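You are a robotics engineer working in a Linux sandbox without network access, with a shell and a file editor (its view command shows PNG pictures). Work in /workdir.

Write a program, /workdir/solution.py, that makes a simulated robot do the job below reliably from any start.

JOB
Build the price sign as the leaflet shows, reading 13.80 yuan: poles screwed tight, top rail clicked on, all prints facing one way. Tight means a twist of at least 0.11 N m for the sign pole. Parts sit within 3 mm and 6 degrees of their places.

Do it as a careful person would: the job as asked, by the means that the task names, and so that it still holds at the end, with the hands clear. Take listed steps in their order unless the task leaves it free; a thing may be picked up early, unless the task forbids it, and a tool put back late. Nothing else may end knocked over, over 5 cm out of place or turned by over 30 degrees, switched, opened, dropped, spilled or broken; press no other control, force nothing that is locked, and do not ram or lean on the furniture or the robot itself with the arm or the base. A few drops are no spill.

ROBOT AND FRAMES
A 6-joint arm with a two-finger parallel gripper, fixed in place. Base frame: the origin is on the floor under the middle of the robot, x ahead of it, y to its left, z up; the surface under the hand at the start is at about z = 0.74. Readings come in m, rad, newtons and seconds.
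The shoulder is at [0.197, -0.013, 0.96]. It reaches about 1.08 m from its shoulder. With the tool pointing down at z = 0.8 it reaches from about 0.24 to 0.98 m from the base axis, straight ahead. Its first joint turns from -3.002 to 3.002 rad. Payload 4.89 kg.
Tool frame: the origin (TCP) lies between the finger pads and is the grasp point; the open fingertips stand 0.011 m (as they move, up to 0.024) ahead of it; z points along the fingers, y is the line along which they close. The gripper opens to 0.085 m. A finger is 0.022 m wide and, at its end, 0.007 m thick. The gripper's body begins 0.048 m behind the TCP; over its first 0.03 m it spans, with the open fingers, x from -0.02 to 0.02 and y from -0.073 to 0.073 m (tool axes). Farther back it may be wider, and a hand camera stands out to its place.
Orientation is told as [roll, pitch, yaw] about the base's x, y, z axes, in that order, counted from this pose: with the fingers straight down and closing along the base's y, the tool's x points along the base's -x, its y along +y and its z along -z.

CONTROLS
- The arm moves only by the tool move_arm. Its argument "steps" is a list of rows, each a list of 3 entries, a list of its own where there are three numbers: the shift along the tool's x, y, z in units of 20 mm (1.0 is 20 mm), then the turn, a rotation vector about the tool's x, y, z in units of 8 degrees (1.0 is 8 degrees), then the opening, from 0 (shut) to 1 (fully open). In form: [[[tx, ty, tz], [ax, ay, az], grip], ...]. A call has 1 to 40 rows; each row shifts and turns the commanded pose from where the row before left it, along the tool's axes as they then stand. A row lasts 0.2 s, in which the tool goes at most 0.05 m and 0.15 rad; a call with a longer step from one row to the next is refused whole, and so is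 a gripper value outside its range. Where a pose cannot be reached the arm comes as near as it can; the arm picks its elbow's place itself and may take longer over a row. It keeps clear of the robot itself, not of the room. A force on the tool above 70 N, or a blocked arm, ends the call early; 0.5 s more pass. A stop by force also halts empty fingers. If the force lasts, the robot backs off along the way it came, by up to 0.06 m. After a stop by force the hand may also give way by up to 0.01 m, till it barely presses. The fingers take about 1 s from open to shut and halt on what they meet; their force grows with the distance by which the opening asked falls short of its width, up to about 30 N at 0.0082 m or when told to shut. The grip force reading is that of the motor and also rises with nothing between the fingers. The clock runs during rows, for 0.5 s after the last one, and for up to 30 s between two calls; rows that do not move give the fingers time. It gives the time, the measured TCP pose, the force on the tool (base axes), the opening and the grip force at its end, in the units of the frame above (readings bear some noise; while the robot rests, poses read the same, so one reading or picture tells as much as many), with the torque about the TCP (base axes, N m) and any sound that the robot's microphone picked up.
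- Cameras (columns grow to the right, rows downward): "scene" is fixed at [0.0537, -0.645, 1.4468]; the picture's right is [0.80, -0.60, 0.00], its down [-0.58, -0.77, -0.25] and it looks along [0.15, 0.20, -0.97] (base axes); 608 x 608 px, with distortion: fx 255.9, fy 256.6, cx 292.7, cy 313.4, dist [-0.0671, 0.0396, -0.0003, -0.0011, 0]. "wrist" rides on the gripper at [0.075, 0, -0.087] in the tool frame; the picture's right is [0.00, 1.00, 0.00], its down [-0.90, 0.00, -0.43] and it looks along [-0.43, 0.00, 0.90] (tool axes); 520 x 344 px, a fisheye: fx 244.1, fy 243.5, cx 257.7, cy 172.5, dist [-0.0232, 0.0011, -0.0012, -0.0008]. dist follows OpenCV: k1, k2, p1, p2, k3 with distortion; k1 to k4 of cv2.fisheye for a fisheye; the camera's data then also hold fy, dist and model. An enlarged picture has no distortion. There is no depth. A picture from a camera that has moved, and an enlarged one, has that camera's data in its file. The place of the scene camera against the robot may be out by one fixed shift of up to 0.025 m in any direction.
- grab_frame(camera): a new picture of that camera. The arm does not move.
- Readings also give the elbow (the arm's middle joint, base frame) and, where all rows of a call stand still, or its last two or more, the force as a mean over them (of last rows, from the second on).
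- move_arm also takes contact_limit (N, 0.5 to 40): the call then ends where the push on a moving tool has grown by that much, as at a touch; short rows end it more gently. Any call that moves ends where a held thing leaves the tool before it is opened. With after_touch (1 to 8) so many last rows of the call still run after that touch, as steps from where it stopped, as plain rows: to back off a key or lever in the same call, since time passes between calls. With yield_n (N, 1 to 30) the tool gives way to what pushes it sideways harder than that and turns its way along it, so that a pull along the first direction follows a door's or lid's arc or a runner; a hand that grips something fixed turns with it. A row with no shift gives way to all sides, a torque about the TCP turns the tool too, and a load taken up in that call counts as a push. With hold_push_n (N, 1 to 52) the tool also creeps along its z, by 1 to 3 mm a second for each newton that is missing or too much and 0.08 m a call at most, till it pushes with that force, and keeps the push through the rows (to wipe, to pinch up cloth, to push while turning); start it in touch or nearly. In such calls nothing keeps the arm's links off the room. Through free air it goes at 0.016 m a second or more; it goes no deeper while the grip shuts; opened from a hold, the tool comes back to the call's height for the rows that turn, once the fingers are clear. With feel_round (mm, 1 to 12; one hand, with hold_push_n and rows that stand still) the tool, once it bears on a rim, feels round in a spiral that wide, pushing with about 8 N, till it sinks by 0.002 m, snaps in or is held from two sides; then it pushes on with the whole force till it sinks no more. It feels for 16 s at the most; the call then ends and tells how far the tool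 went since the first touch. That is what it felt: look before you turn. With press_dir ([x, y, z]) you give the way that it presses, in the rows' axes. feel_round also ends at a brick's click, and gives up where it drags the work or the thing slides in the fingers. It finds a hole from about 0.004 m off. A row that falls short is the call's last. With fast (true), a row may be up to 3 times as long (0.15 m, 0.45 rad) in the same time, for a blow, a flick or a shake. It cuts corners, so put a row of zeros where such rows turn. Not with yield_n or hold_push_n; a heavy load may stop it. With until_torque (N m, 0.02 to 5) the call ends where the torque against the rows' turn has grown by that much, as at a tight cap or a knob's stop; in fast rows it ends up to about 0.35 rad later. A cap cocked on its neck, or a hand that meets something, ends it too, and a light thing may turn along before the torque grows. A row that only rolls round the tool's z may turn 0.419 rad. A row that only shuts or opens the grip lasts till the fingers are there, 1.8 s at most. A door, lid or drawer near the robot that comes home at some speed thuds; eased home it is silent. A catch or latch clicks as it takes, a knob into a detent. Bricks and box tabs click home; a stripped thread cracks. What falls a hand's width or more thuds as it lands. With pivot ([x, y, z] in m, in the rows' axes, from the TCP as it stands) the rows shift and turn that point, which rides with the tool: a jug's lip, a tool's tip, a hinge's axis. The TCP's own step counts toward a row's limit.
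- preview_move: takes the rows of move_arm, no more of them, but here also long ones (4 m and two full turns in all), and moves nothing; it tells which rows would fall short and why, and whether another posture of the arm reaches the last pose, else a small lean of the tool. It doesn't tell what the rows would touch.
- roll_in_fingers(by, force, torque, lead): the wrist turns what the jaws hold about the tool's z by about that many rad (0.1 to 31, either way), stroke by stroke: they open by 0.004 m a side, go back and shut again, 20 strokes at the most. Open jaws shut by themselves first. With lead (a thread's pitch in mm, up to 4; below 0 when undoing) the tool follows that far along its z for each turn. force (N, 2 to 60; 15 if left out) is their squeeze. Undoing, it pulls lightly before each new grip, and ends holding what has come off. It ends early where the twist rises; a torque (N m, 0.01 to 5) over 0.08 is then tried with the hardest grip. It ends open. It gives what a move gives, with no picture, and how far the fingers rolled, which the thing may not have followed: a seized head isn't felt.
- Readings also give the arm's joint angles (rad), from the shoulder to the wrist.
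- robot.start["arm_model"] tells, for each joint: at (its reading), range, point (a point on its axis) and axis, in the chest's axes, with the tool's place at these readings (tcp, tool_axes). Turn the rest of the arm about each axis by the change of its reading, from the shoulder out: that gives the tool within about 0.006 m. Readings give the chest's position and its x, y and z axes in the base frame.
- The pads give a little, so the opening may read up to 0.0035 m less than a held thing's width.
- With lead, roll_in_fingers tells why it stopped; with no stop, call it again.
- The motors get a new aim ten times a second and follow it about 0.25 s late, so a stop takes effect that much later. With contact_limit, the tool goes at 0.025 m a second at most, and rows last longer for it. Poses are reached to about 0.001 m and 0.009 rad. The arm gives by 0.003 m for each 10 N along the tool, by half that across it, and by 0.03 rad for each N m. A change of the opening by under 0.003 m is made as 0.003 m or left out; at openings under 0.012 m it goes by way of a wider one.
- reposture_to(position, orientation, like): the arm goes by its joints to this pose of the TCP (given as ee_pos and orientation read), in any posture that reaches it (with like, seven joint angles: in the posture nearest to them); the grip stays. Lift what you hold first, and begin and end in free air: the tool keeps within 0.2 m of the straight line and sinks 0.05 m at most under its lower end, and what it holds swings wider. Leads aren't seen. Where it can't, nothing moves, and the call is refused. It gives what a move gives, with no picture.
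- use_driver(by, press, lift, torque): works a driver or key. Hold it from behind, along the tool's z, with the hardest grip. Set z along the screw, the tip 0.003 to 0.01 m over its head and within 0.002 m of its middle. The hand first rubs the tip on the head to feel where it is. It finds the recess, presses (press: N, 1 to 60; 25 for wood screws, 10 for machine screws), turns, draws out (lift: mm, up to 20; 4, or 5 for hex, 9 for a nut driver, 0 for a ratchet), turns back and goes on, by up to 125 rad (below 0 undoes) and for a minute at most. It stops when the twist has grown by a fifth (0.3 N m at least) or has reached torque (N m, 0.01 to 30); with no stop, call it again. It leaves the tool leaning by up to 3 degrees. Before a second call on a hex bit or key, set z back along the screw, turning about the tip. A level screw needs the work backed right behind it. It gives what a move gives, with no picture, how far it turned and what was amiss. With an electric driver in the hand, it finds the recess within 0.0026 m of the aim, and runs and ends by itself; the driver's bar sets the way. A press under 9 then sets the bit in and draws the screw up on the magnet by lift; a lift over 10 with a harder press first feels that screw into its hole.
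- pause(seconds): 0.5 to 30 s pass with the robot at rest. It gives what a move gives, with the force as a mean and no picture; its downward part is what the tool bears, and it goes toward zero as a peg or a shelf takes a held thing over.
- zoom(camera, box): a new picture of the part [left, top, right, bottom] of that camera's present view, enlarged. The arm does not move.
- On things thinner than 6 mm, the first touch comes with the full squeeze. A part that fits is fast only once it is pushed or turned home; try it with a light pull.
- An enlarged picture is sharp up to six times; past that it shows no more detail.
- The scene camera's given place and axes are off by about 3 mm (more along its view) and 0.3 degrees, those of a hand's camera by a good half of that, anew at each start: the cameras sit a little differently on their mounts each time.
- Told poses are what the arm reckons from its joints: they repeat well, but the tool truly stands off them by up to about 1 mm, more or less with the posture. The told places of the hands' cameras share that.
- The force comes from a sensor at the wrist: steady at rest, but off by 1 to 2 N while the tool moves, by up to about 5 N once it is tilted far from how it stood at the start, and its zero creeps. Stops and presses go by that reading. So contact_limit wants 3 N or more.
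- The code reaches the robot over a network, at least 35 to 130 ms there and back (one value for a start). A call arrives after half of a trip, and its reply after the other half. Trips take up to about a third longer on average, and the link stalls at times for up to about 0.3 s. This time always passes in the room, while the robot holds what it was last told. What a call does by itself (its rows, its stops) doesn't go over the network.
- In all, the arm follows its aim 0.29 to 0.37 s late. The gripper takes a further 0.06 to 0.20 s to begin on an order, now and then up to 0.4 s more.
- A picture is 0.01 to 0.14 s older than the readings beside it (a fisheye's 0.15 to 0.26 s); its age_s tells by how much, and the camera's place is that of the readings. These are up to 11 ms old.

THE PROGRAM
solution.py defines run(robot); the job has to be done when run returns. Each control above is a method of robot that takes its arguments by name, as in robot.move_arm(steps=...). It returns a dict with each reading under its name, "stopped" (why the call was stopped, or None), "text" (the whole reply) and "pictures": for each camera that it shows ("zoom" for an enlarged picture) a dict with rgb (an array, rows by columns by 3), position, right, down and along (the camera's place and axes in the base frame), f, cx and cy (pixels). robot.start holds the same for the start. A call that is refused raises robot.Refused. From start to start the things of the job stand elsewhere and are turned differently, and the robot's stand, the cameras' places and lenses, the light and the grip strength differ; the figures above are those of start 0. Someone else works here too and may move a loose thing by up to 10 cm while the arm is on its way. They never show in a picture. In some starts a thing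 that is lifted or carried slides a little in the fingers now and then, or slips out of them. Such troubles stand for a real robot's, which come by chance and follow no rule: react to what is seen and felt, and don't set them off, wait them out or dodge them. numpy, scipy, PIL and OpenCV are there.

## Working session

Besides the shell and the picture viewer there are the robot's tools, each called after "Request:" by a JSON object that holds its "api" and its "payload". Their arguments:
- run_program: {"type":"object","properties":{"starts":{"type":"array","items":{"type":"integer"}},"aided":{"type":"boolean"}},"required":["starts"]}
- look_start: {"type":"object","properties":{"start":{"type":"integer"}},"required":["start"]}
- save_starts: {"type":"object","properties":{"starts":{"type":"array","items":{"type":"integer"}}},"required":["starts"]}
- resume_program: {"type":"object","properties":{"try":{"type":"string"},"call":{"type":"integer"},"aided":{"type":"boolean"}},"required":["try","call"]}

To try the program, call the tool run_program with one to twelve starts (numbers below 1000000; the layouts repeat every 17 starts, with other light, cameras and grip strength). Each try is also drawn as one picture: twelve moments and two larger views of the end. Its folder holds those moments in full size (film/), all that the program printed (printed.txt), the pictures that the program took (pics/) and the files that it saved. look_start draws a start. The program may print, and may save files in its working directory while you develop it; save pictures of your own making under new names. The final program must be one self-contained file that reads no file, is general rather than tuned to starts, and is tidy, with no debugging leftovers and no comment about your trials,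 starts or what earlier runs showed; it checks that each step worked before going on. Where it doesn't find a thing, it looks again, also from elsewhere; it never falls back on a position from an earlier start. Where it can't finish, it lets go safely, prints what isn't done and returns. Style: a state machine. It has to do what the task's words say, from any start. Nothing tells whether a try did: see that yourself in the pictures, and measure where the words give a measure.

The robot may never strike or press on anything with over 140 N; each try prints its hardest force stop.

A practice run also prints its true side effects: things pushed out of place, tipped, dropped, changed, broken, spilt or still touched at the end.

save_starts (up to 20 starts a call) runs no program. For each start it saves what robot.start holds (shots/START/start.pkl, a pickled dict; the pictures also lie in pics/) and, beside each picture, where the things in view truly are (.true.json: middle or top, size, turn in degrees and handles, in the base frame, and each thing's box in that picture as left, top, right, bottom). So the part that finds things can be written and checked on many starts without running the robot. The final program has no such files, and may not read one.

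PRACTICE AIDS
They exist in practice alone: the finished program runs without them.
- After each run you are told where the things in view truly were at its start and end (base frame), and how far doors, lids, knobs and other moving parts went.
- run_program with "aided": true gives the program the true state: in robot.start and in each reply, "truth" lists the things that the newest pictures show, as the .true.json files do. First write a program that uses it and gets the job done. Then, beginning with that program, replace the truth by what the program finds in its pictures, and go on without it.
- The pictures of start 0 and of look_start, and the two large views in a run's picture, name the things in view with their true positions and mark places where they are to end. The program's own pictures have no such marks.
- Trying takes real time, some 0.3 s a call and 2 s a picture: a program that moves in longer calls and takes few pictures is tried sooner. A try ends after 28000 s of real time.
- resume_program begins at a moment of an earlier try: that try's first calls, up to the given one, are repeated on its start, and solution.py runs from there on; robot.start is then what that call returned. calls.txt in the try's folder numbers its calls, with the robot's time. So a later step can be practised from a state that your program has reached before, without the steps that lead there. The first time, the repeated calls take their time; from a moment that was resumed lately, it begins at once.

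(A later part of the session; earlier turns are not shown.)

View /workdir/pics/m.png

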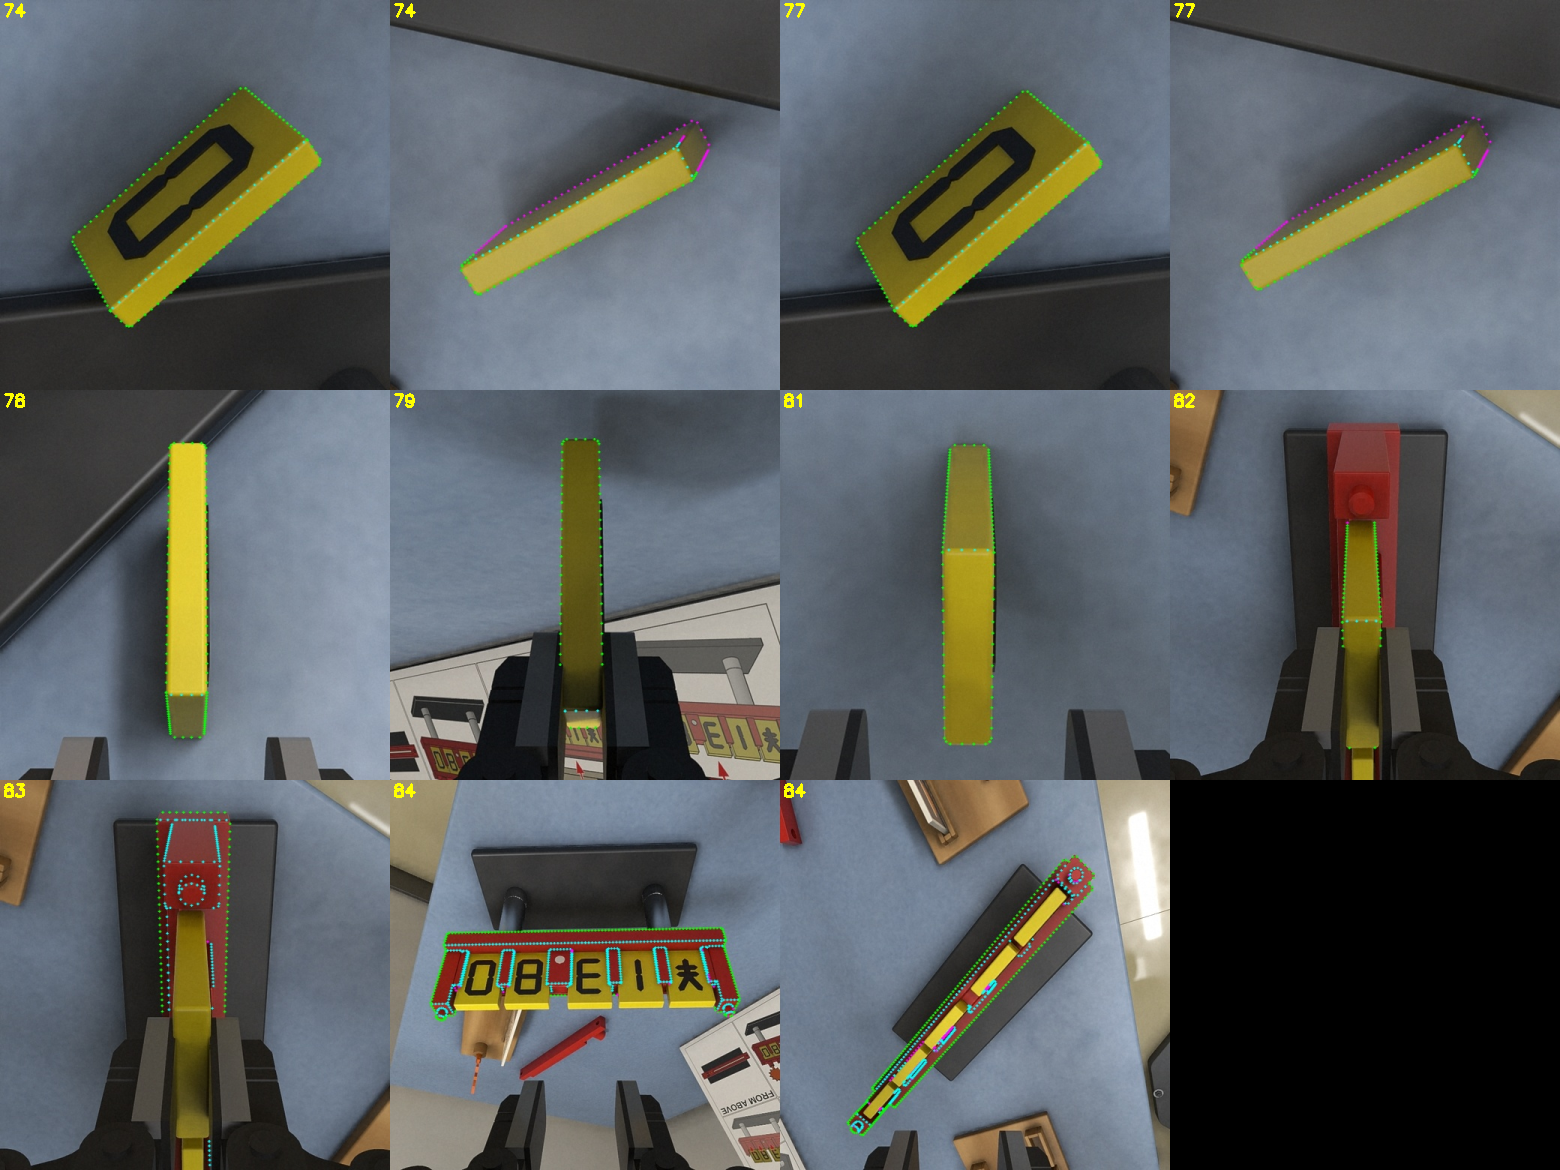

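```bash
cd /workdir; wc -l src/*.py dev/*.py; cat src/a_geom.py src/b_shapes.py src/c_parts.py
```

```text
   149 src/a_geom.py
   189 src/b_shapes.py
    81 src/c_parts.py
   360 src/d_vision.py
   134 src/e_world.py
   128 src/f_arm.py
    74 src/g_eyes.py
    55 src/h_table.py
   146 src/h_zsearch.py
    60 src/h_zzprints.py
   273 src/i_scene.py
   159 src/j_grasps.py
   199 src/k_hand.py
   245 src/l_job.py
    17 dev/ck.py
    13 dev/dims.py
    60 dev/e1.py
    14 dev/e2.py
    23 dev/e3.py
    13 dev/e4.py
    47 dev/e5.py
    85 dev/e6.py
    19 dev/e7.py
    72 dev/fitdims.py
    12 dev/fm.py
    41 dev/lib.py
    69 dev/log.py
    10 dev/mont.py
    49 dev/mover.py
    35 dev/pics.py
     6 dev/sub.py
    20 dev/t_cal.py
    15 dev/t_cal2.py
    17 dev/t_find.py
    12 dev/t_fit.py
    23 dev/t_pad.py
    18 dev/t_plan.py
    18 dev/t_pole.py
    23 dev/t_x.py
    10 dev/t_y.py
    17 dev/truth.py
    35 dev/x1.py
    36 dev/x2.py
    22 dev/x3.py
    16 dev/x4.py
    18 dev/x5.py
  3137 total
import collections
import enum
import functools
import heapq
import itertools
import math
import re

import cv2
import numpy as np
from scipy.spatial import cKDTree
from scipy.spatial.transform import Rotation

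MM = 1e-3
DEG = math.pi / 180
EX, EY, EZ = np.eye(3)
DOWN = np.diag([-1.0, 1.0, -1.0])


# ---------------------------------------------------------------- geometry

def unit(v):
    v = np.asarray(v, float)
    return v / max(np.linalg.norm(v), 1e-12)


def turn(v):
    return cv2.Rodrigues(np.asarray(v, float))[0]


def turn_vector(R):
    return Rotation.from_matrix(R).as_rotvec()


def pose(R=None, p=(0, 0, 0)):
    T = np.eye(4)
    if R is not None:
        T[:3, :3] = R
    T[:3, 3] = p
    return T


def flat(x, y, z, yaw):
    return pose(turn(EZ * yaw), (x, y, z))


def inv(T):
    return pose(T[:3, :3].T, -T[:3, :3].T @ T[:3, 3])


def apply(T, pts):
    return np.asarray(pts, float) @ T[:3, :3].T + T[:3, 3]


def shifted(T, d):
    return pose(T[:3, :3], T[:3, 3] + d)


def axes(z, y):
    """Rotation whose z axis is z and whose y axis is as near to y as can be."""
    z = unit(z)
    x = unit(np.cross(y, z))
    return np.column_stack([x, np.cross(z, x), z])


def heading(v):
    return math.atan2(v[1], v[0])


def level(a):
    return np.array([math.cos(a), math.sin(a), 0.0])


def wrap(a):
    return (a + math.pi) % (2 * math.pi) - math.pi


def apart(A, B):
    """Distance and angle between two poses."""
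    c = (np.trace(A[:3, :3].T @ B[:3, :3]) - 1) / 2
    return float(np.linalg.norm(A[:3, 3] - B[:3, 3])), math.acos(min(1.0, max(-1.0, c)))


def between(A, B, s):
    R = A[:3, :3] @ turn(s * turn_vector(A[:3, :3].T @ B[:3, :3]))
    return pose(R, A[:3, 3] + s * (B[:3, 3] - A[:3, 3]))


class Kinematics:
    """Closed-form kinematics of the arm, elbow up, with the lengths taken from its model."""

    def __init__(self, start):
        model = start["arm_model"]
        pts = np.array(model["point"])
        ax = np.array(model["axis"])
        self.origin = np.array(start["chest position"]) + pts[0]
        left = ax[1]

        def span(a, b):
            d = b - a
            return float(np.linalg.norm(d - left * (d @ left)))

        self.upper = span(pts[1], pts[3])
        self.fore = span(pts[3], pts[4])
        self.side = float((pts[5] - pts[0]) @ left)
        self.knuckle = float((pts[5] - pts[6]) @ ax[5])
        self.hand = float((np.array(model["tcp"]) - pts[5]) @ ax[6])
        self.limits = np.array(model["range"])[[0, 1, 3, 4, 5, 6]]

    def joints(self, T):
        """Joint angles for a tool pose, or None when it is out of reach."""
        z = T[:3, 2]
        w = T[:3, 3] - self.hand * z - self.origin
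        r = math.hypot(w[0], w[1])
        if r <= self.side:
            return None
        q0 = wrap(heading(w) - math.asin(self.side / r))
        ahead, left = level(q0), level(q0 + math.pi / 2)
        za, zl = z @ ahead, z @ left
        pitch = math.atan2(-za, -z[2])
        q4 = math.acos(min(1.0, max(-1.0, zl)))
        link = ahead * math.cos(pitch) - EZ * math.sin(pitch)
        e = w - self.knuckle * link
        a, h = e @ ahead, e[2]
        c = (a * a + h * h - self.upper ** 2 - self.fore ** 2) / (2 * self.upper * self.fore)
        if abs(c) > 1:
            return None
        q2 = math.acos(c)
        q1 = math.atan2(a, h) - math.atan2(self.fore * math.sin(q2), self.upper + self.fore * c)
        q5 = math.atan2(link @ T[:3, 1], -link @ T[:3, 0])
        return np.array([q0, q1, q2, q1 + q2 - pitch, q4, q5])

    def chain(self, q):
        """Elbow, the three wrist points and the tool pose at these joint angles."""
        ahead, left = level(q[0]), level(q[0] + math.pi / 2)
        elbow = self.origin + self.upper * (ahead * math.sin(q[1]) + EZ * math.cos(q[1]))
        first = elbow + self.fore * (ahead * math.sin(q[1] + q[2]) + EZ * math.cos(q[1] + q[2]))
        second = first + self.side * left
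        pitch = q[1] + q[2] - q[3]
        link = ahead * math.cos(pitch) - EZ * math.sin(pitch)
        third = second + self.knuckle * link
        z = left * math.cos(q[4]) - (ahead * math.sin(pitch) + EZ * math.cos(pitch)) * math.sin(q[4])
        across = np.cross(link, z)
        x = -link * math.cos(q[5]) + across * math.sin(q[5])
        R = np.column_stack([x, np.cross(z, x), z])
        return elbow, first, second, third, pose(R, third + self.hand * z)

    def tool(self, q):
        return self.chain(q)[4]


# ---------------------------------------------------------------- shapes

def box_corners(lo, hi):
    pick = np.array(list(itertools.product((False, True), repeat=3)))
    return np.where(pick, np.asarray(hi)[..., None, :], np.asarray(lo)[..., None, :]).reshape(-1, 3)


class Shape:
    """A part made of boxes and upright rods (given in mm), with sample points along its edges.

    box: (x0, x1, y0, y1, z0, z1, bevel); rod: (x, y, radius, z0, z1, bevel); ring: (x, y, radius, z);
    plate: (outline in x and z, half thickness). Edges below the height dim are lost in shadow.
    """

    def __init__(self, colour, boxes=(), rods=(), rings=(), plate=None, step=3.0, dim=-1.0):
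        self.colour, self.dim = colour, dim * MM
        self.step = step * MM
        self.boxes = np.array(boxes, float).reshape(-1, 7) * MM
        self.rods = np.array(rods, float).reshape(-1, 6) * MM
        self.rings = np.array(rings, float).reshape(-1, 4) * MM
        self.plate = None if plate is None else (np.array(plate[0], float) * MM, plate[1] * MM)
        self.lo, self.hi = self.boxes[:, 0:6:2], self.boxes[:, 1:6:2]
        self.samples = self._sample_edges()
        self.low, self.high = self.samples[0].min(0), self.samples[0].max(0)
        self.middle = (self.low + self.high) / 2
        self.radius = float(np.linalg.norm(self.high - self.low)) / 2

    def _spread(self, a, b):
        n = max(1, int(round(abs(b - a) / self.step + 0.21)))
        return a + (b - a) * (np.arange(n) + 0.5) / n

    def corners(self):
        return box_corners(self.low, self.high)

    def skin(self):
        """Points all over the surface, about two steps apart."""
        out = [self.samples[0]]
        for lo, hi in zip(self.lo, self.hi):
            for k in range(3):
                for face in (lo[k], hi[k]):
                    grid = [[face] if i == k else self._spread(lo[i], hi[i])[::2] for i in range(3)]
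                    out.append(np.stack(np.meshgrid(*grid), -1).reshape(-1, 3))
        for x, y, r, z0, z1, _ in self.rods:
            a, z = np.meshgrid(np.arange(12) * math.pi / 6, self._spread(z0, z1))
            out.append(np.stack([x + r * np.cos(a), y + r * np.sin(a), z], -1).reshape(-1, 3))
        if self.plate is not None:
            outline, mid = self.plate[0], self.plate[0].mean(0)
            out += [np.insert(mid + k * (outline - mid), 1, 0, axis=1) for k in (0.2, 0.45, 0.7)]
        pts = np.vstack(out)
        return pts[np.unique(np.round(pts / self.step).astype(int), axis=0, return_index=True)[1]]

    def blocks(self):
        """Lower and upper corners of boxes that together enclose the shape."""
        lo = [self.lo] + [[(x - r, y - r, z0)] for x, y, r, z0, _, _ in self.rods]
        hi = [self.hi] + [[(x + r, y + r, z1)] for x, y, r, _, z1, _ in self.rods]
        if self.plate is not None:
            lo.append([np.insert(self.plate[0].min(0), 1, -self.plate[1])])
            hi.append([np.insert(self.plate[0].max(0), 1, self.plate[1])])
        return np.vstack(lo), np.vstack(hi)

    def hulls(self):
        """Corner points of the convex pieces, and where in that list each piece ends."""
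        pieces = [box_corners(lo, hi) for lo, hi in zip(self.lo, self.hi)]
        a = np.arange(24) * math.pi / 6
        for x, y, r, z0, z1, _ in self.rods:
            pieces.append(np.column_stack([x + r * np.cos(a), y + r * np.sin(a), np.repeat((z0, z1), 12)]))
        if self.plate is not None:
            outline, half = self.plate
            smooth = (outline + np.roll(outline, 1, 0)) / 2
            pieces.append(np.vstack([np.insert(smooth, 1, y, axis=1) for y in (-half, half)]))
        return np.vstack(pieces), np.cumsum([len(p) for p in pieces])[:-1]

    def _sample_edges(self):
        """Points, tangents, outward directions and bevels."""
        out = []
        for lo, hi, bevel in zip(self.lo, self.hi, self.boxes[:, 6]):
            for k in range(3):
                i, j = (k + 1) % 3, (k + 2) % 3
                for si in (-1, 1):
                    for sj in (-1, 1):
                        for s in self._spread(lo[k], hi[k]):
                            p, n = np.zeros(3), np.zeros(3)
                            p[k], p[i], p[j] = s, (hi if si > 0 else lo)[i], (hi if sj > 0 else lo)[j]
                            n[i], n[j] = si, sj
                            out.append([*p, *np.eye(3)[k], *n, bevel])
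        circles = [(x, y, r, z, side, bevel) for x, y, r, z0, z1, bevel in self.rods
                   for z, side in ((z0, -1), (z1, 1))]
        circles += [(x, y, r, z, 0, -1.0) for x, y, r, z in self.rings]
        for x, y, r, z, side, bevel in circles:
            n = 20 if r > 6 * MM else 12
            for a in np.arange(n) * 2 * math.pi / n:
                c, s = math.cos(a), math.sin(a)
                out.append([x + r * c, y + r * s, z, -s, c, 0, c, s, side, bevel])
        if self.plate is not None:
            outline, half = self.plate
            for a, b in zip(outline, np.roll(outline, -1, 0)):
                t = unit(b - a)
                for side in (-1, 1):
                    for s in (0.2, 0.4, 0.6, 0.8):
                        p = a + s * (b - a)
                        out.append([p[0], side * half, p[1], t[0], 0, t[1], t[1], side, -t[0], 0])
                out += [[a[0], s * half, a[1], *EY, t[1], 0, -t[0], 0] for s in (-0.4, 0, 0.4)]
        out = np.array(out)
        return out[:, :3], out[:, 3:6], out[:, 6:9], out[:, 9]

    def edges(self, eye):
        """Edge samples seen from the eye: sharp points, points on the bevels, tangents, and which are rims of holes."""
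        p, t, n, bevel = self.samples
        rim = bevel < 0
        r = np.maximum(bevel, 0)[:, None]
        ray = p - eye
        m = np.cross(t, ray)
        m /= np.maximum(np.linalg.norm(m, axis=1, keepdims=True), 1e-9)
        mean = n / np.linalg.norm(n, axis=1, keepdims=True)
        c = np.sum(m * mean, axis=1, keepdims=True)
        soft = p - r * n + r * np.where(np.abs(c) > 0.707, m * np.sign(c), mean)
        more = []
        for x, y, rad, z0, z1, _ in self.rods:
            d = eye[:2] - (x, y)
            dist = math.hypot(*d)
            if dist > rad * 1.05:
                zs = self._spread(z0, z1)
                for side in (-1, 1):
                    a = heading(d) + side * math.acos(rad / dist)
                    more += [(x + rad * math.cos(a), y + rad * math.sin(a), z) for z in zs]
        if more:
            p, soft = np.vstack([p, more]), np.vstack([soft, more])
            t = np.vstack([t, np.tile(EZ, (len(more), 1))])
            rim = np.concatenate([rim, np.zeros(len(more), bool)])
        lit = p[:, 2] > self.dim
        return p[lit], soft[lit], t[lit], rim[lit]

    def cast(self, eye, rays):
        """How far along each ray the shape is first met (inf if never), and the normal there."""
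        n = len(rays)
        best, normal = np.full(n, np.inf), np.zeros((n, 3))
        d = np.where(np.abs(rays) < 1e-12, 1e-12, rays)
        index = np.arange(n)

        def offer(t, ok, nrm):
            ok = ok & (t > 0) & (t < best)
            best[ok] = t[ok]
            normal[ok] = np.broadcast_to(nrm, (n, 3))[ok]

        if len(self.boxes):
            a, b = (self.lo - eye)[None] / d[:, None], (self.hi - eye)[None] / d[:, None]
            near = np.minimum(a, b)
            enter, leave = near.max(2), np.maximum(a, b).min(2)
            enter[(enter > leave) | (enter <= 0)] = np.inf
            k = enter.argmin(1)
            face = near[index, k].argmax(1)
            offer(enter[index, k], np.ones(n, bool), -np.eye(3)[face] * np.sign(d))
        for x, y, r, z0, z1, _ in self.rods:
            o = eye[:2] - (x, y)
            aa, bb = np.sum(d[:, :2] ** 2, 1), d[:, :2] @ o
            root = bb * bb - aa * (o @ o - r * r)
            t = (-bb - np.sqrt(np.maximum(root, 0))) / aa
            z = eye[2] + t * d[:, 2]
            side = np.column_stack([(o + t[:, None] * d[:, :2]) / r, np.zeros(n)])
            offer(t, (root > 0) & (z > z0) & (z < z1), side)
            for zc, s in ((z0, -1), (z1, 1)):
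                t = (zc - eye[2]) / d[:, 2]
                offer(t, np.sum((o + t[:, None] * d[:, :2]) ** 2, 1) < r * r, s * EZ)
        if self.plate is not None:
            outline, half = self.plate
            a, b = outline, np.roll(outline, -1, 0)
            t = (math.copysign(half, eye[1]) - eye[1]) / d[:, 1]
            q = (eye + t[:, None] * d)[:, [0, 2]]
            rise = np.where(b[:, 1] == a[:, 1], 1e-12, b[:, 1] - a[:, 1])
            cross = (((a[:, 1] > q[:, 1:]) != (b[:, 1] > q[:, 1:]))
                     & (q[:, :1] < a[:, 0] + (q[:, 1:] - a[:, 1]) * (b[:, 0] - a[:, 0]) / rise))
            offer(t, cross.sum(1) % 2 == 1, math.copysign(1, eye[1]) * EY)
            along = b - a
            out = np.column_stack([along[:, 1], -along[:, 0]])
            den = d[:, [0, 2]] @ out.T
            t = np.sum((a - eye[[0, 2]]) * out, 1) / np.where(np.abs(den) < 1e-15, 1e-15, den)
            q = eye + t[..., None] * d[:, None]
            s = np.sum((q[..., [0, 2]] - a) * along, 2) / np.sum(along ** 2, 1)
            t = np.where((s >= 0) & (s <= 1) & (np.abs(q[..., 1]) < half) & (t > 0), t, np.inf)
            k = t.argmin(1)
            out /= np.linalg.norm(out, axis=1, keepdims=True)
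            offer(t[index, k], np.ones(n, bool), np.column_stack([out[k, 0], np.zeros(n), out[k, 1]]))
        return best, normal


# Every part has x along the sign, its printed side towards -y, and its origin under its middle.
TABLE = 0.74
PRICE = "Y1380"
STUDS = (-70, 70)
SLOTS = (-87.1, -46.1, -5.1, 46.1, 87.1)
POCKETS = [(x, -40) for x in (-81, -27, 27, 81)] + [(x, 40) for x in (-54, 0, 54)]


def frame_shape():
    boxes = [(-122, 122, -14, 14, 0, 15.6, 0.3), (-108, 108, 4.5, 8.6, 15.6, 55.6, 0.8)]
    for s in (-1, 1):
        boxes += [(*sorted((s * 108.1, s * 122)), -7.9, 7.9, 15.6, 75.6, 0.3),
                  (*sorted((s * 102.4, s * 108.1)), -7.4, -4.5, 15.6, 55.6, 0.8),
                  (*sorted((s * 105.7, s * 108.1)), -4.5, 4.5, 15.6, 55.6, 0.8)]
    for x, web, lip in ((-66.6, 2, 5.1), (-25.6, 2, 5.1), (20.5, 7, 10.1), (66.6, 2, 5.1)):
        boxes += [(x - web, x + web, -4.5, 4.5, 15.6, 55.6, 0.8), (x - lip, x + lip, -7.4, -4.5, 15.6, 55.6, 0.8)]
    return Shape("red", boxes, [(x, 0, 3.5, 75.6, 84, 1.5) for x in (-115, 115)])


def rail_shape():
    boxes = [(-122, 122, -11, 11, 0, 10.8, 0.3), (-106.5, 63, 2.6, 6.1, 10.8, 23.8, 0.8),
             (-106.5, 63, -6.1, -2.6, 10.8, 23.8, 0.8), (-106.5, -102.5, -2.6, 2.6, 10.8, 23.8, 0.8),
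             (59, 63, -2.6, 2.6, 10.8, 23.8, 0.8)]
    return Shape("red", boxes, [(92, 0, 9, 10.8, 30.7, 0.3)],
                 [(92, 0, 5.1, 30.7), (-115, 0, 4.1, 10.8), (115, 0, 4.1, 10.8)])


def star_shape():
    a, r = np.arange(24) * math.pi / 12, np.tile((31, 23), 12)
    return Shape("orange", rods=[(0, 0, 4, 0, 36, 0.5)], step=2,
                 plate=(np.column_stack([r * np.cos(a), 57.8 + r * np.sin(a)]), 2))


def pocket(x, y, long, wide, top):
    return [(x - long - 4, x + long + 4, y + s * (wide + 1.5) - 1.5, y + s * (wide + 1.5) + 1.5, 12, top, 0.8)
            for s in (-1, 1)] + [(x + s * (long + 2) - 2, x + s * (long + 2) + 2, y - wide, y + wide, 12, top, 0.8)
                                 for s in (-1, 1)]


@functools.lru_cache(maxsize=None)
def hand_shape(gap_mm):
    """The gripper with its camera, in tool axes."""
    g, tip = gap_mm / 2, finger_tip(gap_mm * MM) / MM
    steps = [(6.8, g, g + 7, tip - 1.3, tip), (9.3, g, g + 7, tip - 3.8, tip - 1.3),
             (11, g, g + 7, tip - 38, tip - 3.8), (9, g + 7, g + 13, tip - 40, tip - 9),
             (15, g, g + 34, tip - 58, tip - 38), (20, 0.7 * g, max(g + 34, 0.6 * g + 50), tip - 75, tip - 56),
             (20, 0, 0.3 * g + 63, -105, -48)]
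    boxes = [(-x, x, *sorted((s * y0, s * y1)), z0, z1, 0) for x, y0, y1, z0, z1 in steps for s in (-1, 1)]
    boxes += [(-38, 38, -38, 38, -150, -78, 0), (-58, -38, -18, 18, -127, -80, 0)]
    return Shape("hand", boxes, step=30)


def finger_tip(gap):
    """How far the fingertips stand ahead of the TCP at an opening."""
    return math.sqrt(0.0575 ** 2 - (gap / 2 - 0.0055) ** 2) - 0.033


BASE = Shape("grey", [(-105, 105, -45, 45, 0, 12, 2.0)], [(x, 0, 4, 12, 24, 1.7) for x in STUDS], dim=8)
STAND = Shape("grey", [(-105, 105, -45, 45, 0, 12, 2.0)],
              [rod for x in STUDS for rod in ((x, 0, 10.8, 12, 82, 0.3), (x, 0, 4.1, 82, 96, 1.0))], dim=8)
POLE = Shape("grey", rods=[(0, 0, 10.8, 0, 70, 0.3), (0, 0, 4.1, 70, 84, 1.0)], rings=[(0, 0, 10.8, 15)], step=2)
FRAME = frame_shape()
TILE = Shape("yellow", [(-18, 18, -4, 4, 0, 58, 1.0)], step=2)
RAIL = rail_shape()
CARD = Shape("grey", [(-80, 80, -2, 2, 0, 60, 0.2)])
STAR = star_shape()
TILE_HOLDER = Shape("wood", [(-115, 115, -60, 60, 0, 12, 1.0)]
                    + [b for x, y in POCKETS for b in pocket(x, y, 19.5, 5.5, 28)])
CARD_HOLDER = Shape("wood", [(-135, 135, -45, 45, 0, 12, 1.0)] + pocket(-40, 25, 81.5, 3.5, 24),
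                    [(90, -12, 10.5, 12, 32, 0.5), (-100, -23, 3.5, 12, 22, 0.5), (-30, -23, 3.5, 12, 22, 0.5)])
LEAFLET = Shape("paper", [(-212, 212, -99 + 0.5 * z, 99 - 0.18 * z, z, z + 19, 0) for z in range(0, 266, 19)], step=10)
HAND_CAMERA = (np.array([[0.036, -0.016, -0.135]]), np.array([[0.104, 0.016, -0.08]]))

# What the holders carry: name, shape, place, depth of the pocket.
KITS = {TILE_HOLDER: [("tile", TILE, (x, y, 12), 16) for x, y in POCKETS],
        CARD_HOLDER: [("name card", CARD, (-40, 25, 12), 12), ("starburst", STAR, (90, -12, 12), 20)]}
MOVED = (POLE, FRAME, TILE, RAIL, CARD, STAR)
INVENTORY = [("leaflet", LEAFLET), ("tile holder", TILE_HOLDER), ("card holder", CARD_HOLDER), ("frame", FRAME),
             ("top rail", RAIL), ("base", BASE), ("pole", POLE), ("pole", POLE)]
```

```bash
cd /workdir; cat src/k_hand.py
```

```text
# ---------------------------------------------------------------- taking and placing

class Hand:
    """Picks parts up and puts them in place, under the eye of the wrist camera.

    While the fingers are among things, way_out is the pose to draw back to and opening the one that has room there.
    """

    LIFT = 0.045

    def __init__(self, scene):
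        self.scene, self.arm, self.eyes = scene, scene.arm, scene.eyes
        self.part, self.grasp = None, None
        self.way_out, self.opening = None, Arm.WIDEST

    def come_to(self, T):
        obstacles = self.scene.obstacles()
        q = obstacles.posture(T)
        if q is None or not self.scene.go([q], obstacles):
            raise Trouble("there is no clear way to where the hand should go")

    def approach(self, part, hold):
        """Bring the open fingers round a part, looking once more on the way."""
        arm, G = self.arm, hold.grasp.G
        part.T = hold.T
        arm.grip(hold.opening)
        self.come_to(part.T @ G @ pose(p=-Hold.BACK * EZ))
        view = self.eyes.close(part.corners, 0.012)
        give = np.array([1.2 * MM, 1.2 * MM, 0.5 * MM, DEG, DEG, 1.5 * DEG])
        fit = Fit(part.shape, part.T, [view], give, pose(None, part.middle), self.scene.others(part), 4 * MM)
        if not trusted(fit):
            raise Trouble(f"the {part.name} is no longer where it was")
        self.scene.shift(part, fit.T)
        self.way_out, self.opening = arm.aim, hold.opening
        arm.move(part.T @ G @ pose(p=-0.03 * EZ))
        if not arm.line(part.T @ G, 0.005, contact_limit=7) and apart(arm.aim, part.T @ G)[0] > 2.5 * MM:
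            raise Trouble(f"the fingers met something on the way to the {part.name}")

    def grip(self, part, hold):
        arm = self.arm
        self.approach(part, hold)
        arm.grip(0)
        self.part, self.grasp = part, hold.grasp
        if not self.holding or arm.gap > hold.grasp.width + 3 * MM:
            self.part = None
            raise Trouble(f"the fingers did not close on the {part.name}")
        arm.load = Thing(part.shape, inv(arm.aim) @ part.T)
        part.on, part.absent = None, True

    @property
    def holding(self):
        return self.part is not None and self.arm.gap > max(1.5 * MM, self.grasp.width - 5 * MM)

    def lift(self):
        """Raise the held part, on a slant if something hangs over it."""
        arm, obstacles = self.arm, self.scene.obstacles()

        def room(way):
            tools = [shifted(arm.aim, way * s) for s in np.linspace(0.1, 1, 10)]
            if obstacles.straight(arm.aim, tools[-1]) is None:
                return -1.0
            return min(min(obstacles.hand(T, arm.gap), obstacles.blocks(T @ arm.load.T, *arm.load.shape.blocks, table=False))
                       for T in tools)

        way = self.LIFT * EZ
        if room(way) < -MM:
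            ways = [way] + [way + r * level(k * math.pi / 4) for r in (0.015, 0.035) for k in range(8)]
            way = max(ways, key=lambda w: min(room(w), 3 * MM) - 0.04 * np.linalg.norm(w[:2]))
        self.way_out = shifted(arm.aim, way)
        arm.move(self.way_out, 0.008)
        self.way_out = None

    def inspect(self, more=()):
        """See how the part sits in the fingers; more is a set of points to be had in the same picture."""
        arm, load = self.arm, self.arm.load
        view = self.eyes.close(np.vstack([apply(arm.aim @ load.T, load.shape.corners), *more]), 0.012)
        view.load = []
        pads, others = view.tool @ at(0, 0, 12), self.scene.others()

        def fitted(slide, swing, give):
            down = -pads[2, :3] * (1, 0, 1)
            guess = pads @ pose(turn(EY * swing * DEG), down * slide * MM) @ inv(pads) @ view.tool @ load.T
            give = (give * MM, 0.4 * MM, give * MM, 0.5 * DEG, 2 * give * DEG, 0.5 * DEG)
            return Fit(load.shape, guess, [view], give, pads, others, 5 * MM)

        fit = fitted(0, 0, 1.5)
        if fit.share < 0.85:
            fits = [fitted(slide, swing, 4) for slide in (0, 7, 14) for swing in (0, 9, -9, 20, -20)]
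            fit = max([fit] + fits, key=lambda f: f.merit + 0.08 * (f is fit))
        if not trusted(fit):
            raise Trouble(f"the {self.part.name} is not in the fingers as it should be")
        load.T = inv(view.tool) @ fit.T
        view.load = [Thing(load.shape, fit.T)]
        return view

    def tool_for(self, T, up=0.0):
        return shifted(T, up * EZ) @ inv(self.arm.load.T)

    def peek(self, place, up):
        """The tool pose near the hover from which the camera sees most of the carrier round the place."""
        arm, obstacles, hover, carrier = self.arm, self.scene.obstacles(), self.tool_for(place.T, up), place.carrier
        pts = apply(carrier.T, carrier.shape.samples[0])
        pts = pts[np.linalg.norm(pts - place.T[:3, 3], axis=1) < max(0.05, self.part.shape.radius)]
        best, lens = (-np.inf, hover), self.eyes.lens
        for r, a in [(0, 0)] + list(itertools.product((0.03, 0.055), np.arange(8) * math.pi / 4)):
            tool = shifted(hover, r * level(a + heading(hover[:3, 1])))
            way = obstacles.straight(hover, tool)
            if way and (r == 0 or min(obstacles.room(q, arm.gap, arm.load) for q in way) > 3 * MM):
                eye = tool @ self.eyes.mount
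                screens = [Thing(hand_shape(round(arm.gap / MM)), tool), Thing(arm.load.shape, tool @ arm.load.T), carrier]
                seen = ~hidden(eye[:3, 3], pts, screens) & lens.within(lens.pixels(apply(inv(eye), pts)))
                best = max(best, (math.sqrt(seen.mean()) - 2 * r, tool), key=lambda b: b[0])
        return best[1], pts

    def line_up(self, place):
        """Hold the part over its place, a little aside if it would hide it, and see both in one picture."""
        carrier, up = place.carrier, place.entry + 0.014
        if carrier is None:
            self.arm.move(self.tool_for(place.T, up))
            self.inspect()
            return
        tool, pts = self.peek(place, up)
        self.arm.move(tool)
        view = self.inspect([pts])
        give = np.array([MM, MM, 0.5 * MM, 0.3 * DEG, 0.3 * DEG, 0.5 * DEG])
        fit = Fit(carrier.shape, carrier.T, [view], give, pose(None, carrier.middle), self.scene.others(carrier), 4 * MM)
        if trusted(fit):
            self.scene.shift(carrier, fit.T)
        elif fit.expected > 25:
            raise Trouble(f"the {carrier.name} is no longer where it was")

    def height(self, place):
        return float((self.arm.pose @ self.arm.load.T)[2, 3] - place.T[2, 3])

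    def lower(self, place):
        """Let the held part down; where it stays on a rim, press, then feel round. True once it stands on the bottom."""
        arm = self.arm
        for way in ({}, {"feel_round": 3}, None):
            touched = not arm.line(shifted(arm.aim, -(self.height(place) + place.rest) * EZ), 0.002, contact_limit=4)
            if self.height(place) < place.rest or place.carrier is None or way is None:
                return touched and self.height(place) < place.rest
            arm.press(8, **way)

    def seat(self, place):
        """Bring the held part to a place and into it."""
        arm = self.arm
        self.come_to(self.tool_for(place.T, place.entry + 0.03))
        for _ in range(3):
            self.line_up(place)
            self.way_out = self.tool_for(place.T, place.entry + 0.02)
            arm.move(self.tool_for(place.T, place.entry + 0.012))
            arm.move(self.tool_for(place.T, place.entry + 0.005), 0.004)
            if self.lower(place):
                return
            arm.move(shifted(arm.aim, (place.entry + 0.012 - self.height(place)) * EZ), 0.005)
        raise Trouble(f"the {self.part.name} does not go into its place")

    def click(self):
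        """Press the held part down, harder and harder. True once it has clicked."""
        for force in (20, 35, 52):
            if not self.arm.clicked:
                self.arm.press(force)
        return self.arm.clicked

    def let_go(self, opening, on=None):
        """Open the fingers and draw them back."""
        arm, part = self.arm, self.part
        part.T, part.on, part.absent = arm.aim @ arm.load.T, on, False
        self.part = arm.load = None
        self.way_out, self.opening = arm.aim @ pose(p=-Hold.BACK * EZ), opening
        self.withdraw()

    def withdraw(self):
        """Get the hand out from among the things, with the part if it holds one."""
        arm, way_out = self.arm, self.way_out
        if self.part is not None and not self.holding:
            part, T = self.part, arm.aim @ arm.load.T
            part.T = shifted(T, min(0.0, 0.012 - lowest(part.shape, T)) * EZ)
            self.part = arm.load = None
        elif self.part is None and way_out is not None:
            arm.grip(self.opening)
        self.way_out = None
        if way_out is not None:
            arm.move(way_out, 0.01)

    def set_aside(self):
        """Lay the held part down on a bare spot by touch, however it sits in the fingers."""
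        arm, part = self.arm, self.part
        obstacles, high = self.scene.obstacles(), 2 * part.shape.radius + 0.03
        tools = (pose(turn(EZ * k * math.pi / 3) @ arm.aim[:3, :3], spot + high * EZ)
                 for spot in self.scene.bare_spots(part.shape.radius + 0.08, arm.aim[:3, 3])[:12] for k in (0, 1, -1, 2, -2, 3))
        ways = (obstacles.straight(T, shifted(T, (0.02 - high) * EZ)) for T in tools)
        if self.scene.go((way[0] for way in ways if way), obstacles):
            high = arm.aim[2, 3] - TABLE
        arm.line(shifted(arm.aim, (0.02 - high) * EZ), 0.005, contact_limit=5)
        self.let_go(min(Arm.WIDEST, arm.gap + 0.02))
        part.absent = True
```

```bash
cd /workdir; cat src/l_job.py
```

```text
# ---------------------------------------------------------------- the job

Step = collections.namedtuple("Step", "words part legend carrier place entry rest")
STEPS = [*(Step(f"screw on the {nth} pole", "pole", None, "base", (x, 0, 12), 12, 8)
           for nth, x in zip(("first", "second"), STUDS)),
         Step("set the frame on the poles", "frame", None, "base", (0, 0, 82), 14, 5),
         *(Step(f"put in the {glyph.replace('Y', 'yuan')} tile", "tile", glyph, "frame", (x, 0, 15.6), 40, 8)
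           for glyph, x in zip(PRICE, SLOTS)),
         Step("click on the top rail", "top rail", None, "frame", (0, 0, 75.6), 8.4, 6),
         Step("put in the name card", "name card", None, "top rail", (-21.7, 0, 10.8), 13, 5),
         Step("put in the starburst", "starburst", None, "top rail", (92, 0, 10.8), 20, 6)]
State = enum.Enum("State", "SURVEY NEXT FIND PLAN TAKE PLACE SCREW CLICK CHECK REVIEW RECOVER GIVE_UP PARK END")


class Job:
    """The state machine. Each state is the method of that name, and gives the state that follows."""

    PATIENCE = 8
    TORQUE = 0.2

    def __init__(self, robot):
        self.robot, self.arm = robot, Arm(robot)
        self.scene = Scene(self.arm)
        self.hand = Hand(self.scene)
        self.todo, self.done, self.views = list(STEPS), {}, []
        self.troubles, self.reviews, self.shunned = 0, 0, collections.Counter()
        self.part = self.goal = self.leg = None
        self.fastened = False

    def run(self):
        state = State.SURVEY
        while state is not State.END:
            try:
                state = getattr(self, state.name.lower())()
            except (Trouble, self.robot.Refused) as trouble:
                print(f"{state.name}: {trouble}")
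                self.troubles += 1
                if state in (State.GIVE_UP, State.PARK):
                    state = State.PARK if state is State.GIVE_UP else State.END
                else:
                    state = State.RECOVER if self.troubles <= self.PATIENCE else State.GIVE_UP

    def survey(self):
        """Find the table and everything on it; each new attempt adds pictures from other places."""
        scene = self.scene
        if scene.table is None:
            self.views = scene.glance()
        self.views += scene.overview(0.37 - 0.03 * min(self.troubles, 3), 20 * (self.troubles % 2))
        scene.table = Table(self.views, scene.inside)
        sharp = [view for view in self.views if view.fisheye is None]
        scene.discover(sharp)
        scene.calibrate(sharp)
        scene.locate(scene.named("base"))
        return State.NEXT

    def next(self):
        if not self.todo:
            return State.REVIEW
        step, base = self.todo[0], self.scene.named("base")
        if step.part == "frame":
            self.scene.parts = [part for part in self.scene.parts if part.shape is not POLE]
            base.shape = STAND
            base.T = max(twins(BASE, base.T), key=lambda T: T[:3, 1] @ (T[:3, 3] - self.arm.kin.origin))
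        self.goal = Place(self.scene.named(step.carrier), at(*step.place), step.entry, step.rest)
        self.part, self.leg, self.troubles = None, None, 0
        self.fastened = self.arm.clicked = False
        self.shunned.clear()
        return State.FIND

    def choose(self, step):
        """The part that a step calls for: the nearest of its kind, and of the tiles the one with the right print."""
        spare = [part for part in self.scene.parts if part.name == step.part and part not in self.done.values()]
        spare.sort(key=lambda part: np.linalg.norm(part.middle - self.goal.carrier.middle))
        for unread in [None] + (spare if step.legend else []):
            if unread is not None and unread.legend is None:
                self.scene.locate(unread)
            for part in spare:
                if step.legend in (None, part.legend):
                    return part
        raise Trouble(f"no tile reads {step.legend}")

    def error(self, part, goal):
        """How far a part is from its goal: sideways, in height, and in angle."""
        off = apply(inv(goal.T), part.middle) - part.shape.middle
        if part.shape is POLE:
            angle = misplaced(POLE, part.T, goal.T)[1]
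        else:
            angle = min(apart(T, goal.T)[1] for T in twins(part.shape, part.T))
        return math.hypot(off[0], off[1]), abs(off[2]), angle

    def sits(self, part, goal):
        aside, high, angle = self.error(part, goal)
        return math.hypot(aside, high) < 3 * MM and angle < 6 * DEG

    def find(self):
        self.part = self.part or self.choose(self.todo[0])
        self.scene.locate(self.part)
        aside, high, angle = self.error(self.part, self.goal)
        needs_fastening = self.part.shape in (POLE, RAIL)
        if self.sits(self.part, self.goal) and (self.fastened or not needs_fastening):
            return self.finish()
        if needs_fastening and aside < 5 * MM and high < 9 * MM and angle < 8 * DEG:
            return State.SCREW if self.part.shape is POLE else State.CLICK
        return State.PLAN

    def plan(self):
        scene, hand, part = self.scene, self.hand, self.part
        if hand.part is None:
            here = holds(scene.obstacles(part), grasps_of(part.shape), twins(part.shape, part.T), hand.LIFT)
        else:
            hand.grasp = Grasp(inv(self.arm.load.T), hand.grasp.width, 0, hand.grasp.rough or self.troubles % 3 == 0)
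            here = {hand.grasp: None}
        self.leg = next_leg(scene, part, self.goal, here, self.shunned)
        return State.TAKE if hand.part is None else State.PLACE

    def take(self):
        self.hand.grip(self.part, self.leg[0])
        self.hand.lift()
        if self.hand.grasp.rough:
            self.hand.inspect()
        return State.PLACE

    def place(self):
        _, place, hold = self.leg
        self.hand.seat(place.at(hold.T))
        if place is self.goal and self.part.shape is RAIL:
            return State.CLICK
        self.hand.let_go(hold.opening, place.carrier)
        if place is not self.goal:
            return State.FIND
        return State.SCREW if self.part.shape is POLE else State.CHECK

    def top_hold(self):
        """The best hold from straight above on the part where it stands."""
        part, obstacles = self.part, self.scene.obstacles(self.part)
        found = holds(obstacles, grasps_of(part.shape)[:2], twins(part.shape, part.T), 0.02)
        if not found:
            raise Trouble(f"the {part.name} cannot be reached from above")
        return min(found.values(), key=lambda hold: hold.cost + self.shunned[hold.grasp])

    def screw(self):
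        """Screw the pole down till it is tight; if it bound before it was down, undo it a little first."""
        part = self.part
        part.T = shifted(self.goal.T, self.error(part, self.goal)[1] * EZ)
        part.on = self.goal.carrier
        self.hand.approach(part, self.top_hold())
        if self.fastened:
            self.arm.unscrew()
        self.fastened = any(self.arm.screw(self.TORQUE) for _ in range(3))
        self.hand.withdraw()
        if not self.fastened:
            raise Trouble("the pole does not get tight")
        return State.CHECK

    def click(self):
        hand = self.hand
        if hand.part is None:
            hand.grip(self.part, self.top_hold())
        self.fastened = hand.click()
        hand.let_go(hand.grasp.width + 0.012, self.goal.carrier)
        return State.CHECK

    def check(self):
        part = self.part
        part.T = self.goal.T
        self.scene.locate(part)
        if not self.sits(part, self.goal):
            raise Trouble(f"the {part.name} does not sit in its place")
        if part.shape is RAIL and not self.fastened:
            raise Trouble("the top rail did not click")
        return self.finish()

    def finish(self):
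        step = self.todo.pop(0)
        self.part.on, self.done[step] = self.goal.carrier, self.part
        self.part = self.goal = None
        print(f"Done: {step.words}.")
        return State.NEXT

    def review(self):
        """Look at the whole sign from the front. A card or starburst that is out of place is put in again."""
        scene = self.scene
        parts = [scene.named(name) for name in ("base", "frame", "top rail", "starburst", "name card")]
        views = scene.look(parts, (60, 25), 0.02)
        seen = {part: scene.settle(part, views) for part in parts}
        for step, part in list(self.done.items())[len(STUDS):]:
            goal = Place(scene.named(step.carrier), at(*step.place))
            if part.shape is TILE:
                good = read(TILE, goal.T, views, scene.others(part))[0] in (None, step.legend)
            else:
                if not (seen[part] and self.sits(part, goal)):
                    scene.locate(part)
                good = self.sits(part, goal)
            if not good:
                self.todo.append(step)
                del self.done[step]
        self.reviews += 1
        if not self.todo:
            print("The sign is built.")
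            return State.PARK
        return State.NEXT if self.reviews < 3 and all(step.carrier == "top rail" for step in self.todo) else State.GIVE_UP

    def recover(self):
        """Get clear, see what has become of the part and its carrier, and take the step up again from there."""
        hand, scene = self.hand, self.scene
        if self.leg is not None:
            self.shunned[self.leg[-1].grasp] += 0.5
        self.leg = None
        hand.withdraw()
        if self.goal is None:
            return State.REVIEW if self.done else State.SURVEY
        if hand.part is not None:
            try:
                hand.inspect()
            except Trouble:
                hand.withdraw()
                if hand.part is not None:
                    hand.set_aside()
        if self.part is not None and self.part.absent and hand.part is None:
            scene.locate(self.part)
        scene.locate(self.goal.carrier)
        return State.FIND if hand.part is None else State.PLAN

    def give_up(self):
        print("Not done: " + ("; ".join(step.words for step in self.todo) or "the last look at the sign") + ".")
        self.hand.withdraw()
        if self.hand.part is not None:
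            self.hand.set_aside()
        return State.PARK

    def park(self):
        """Leave the hand open, well above everything."""
        arm, scene = self.arm, self.scene
        if scene.table is not None:
            spots = scene.bare_spots(0.25, arm.aim[:3, 3])[:1]
            scene.go(q for spot in spots for q in scene.eyes.stances(scene.obstacles(), spot[None], 0.45, 0))
        if self.hand.part is None:
            arm.grip(arm.WIDEST)
        return State.END


def run(robot):
    Job(robot).run()
```

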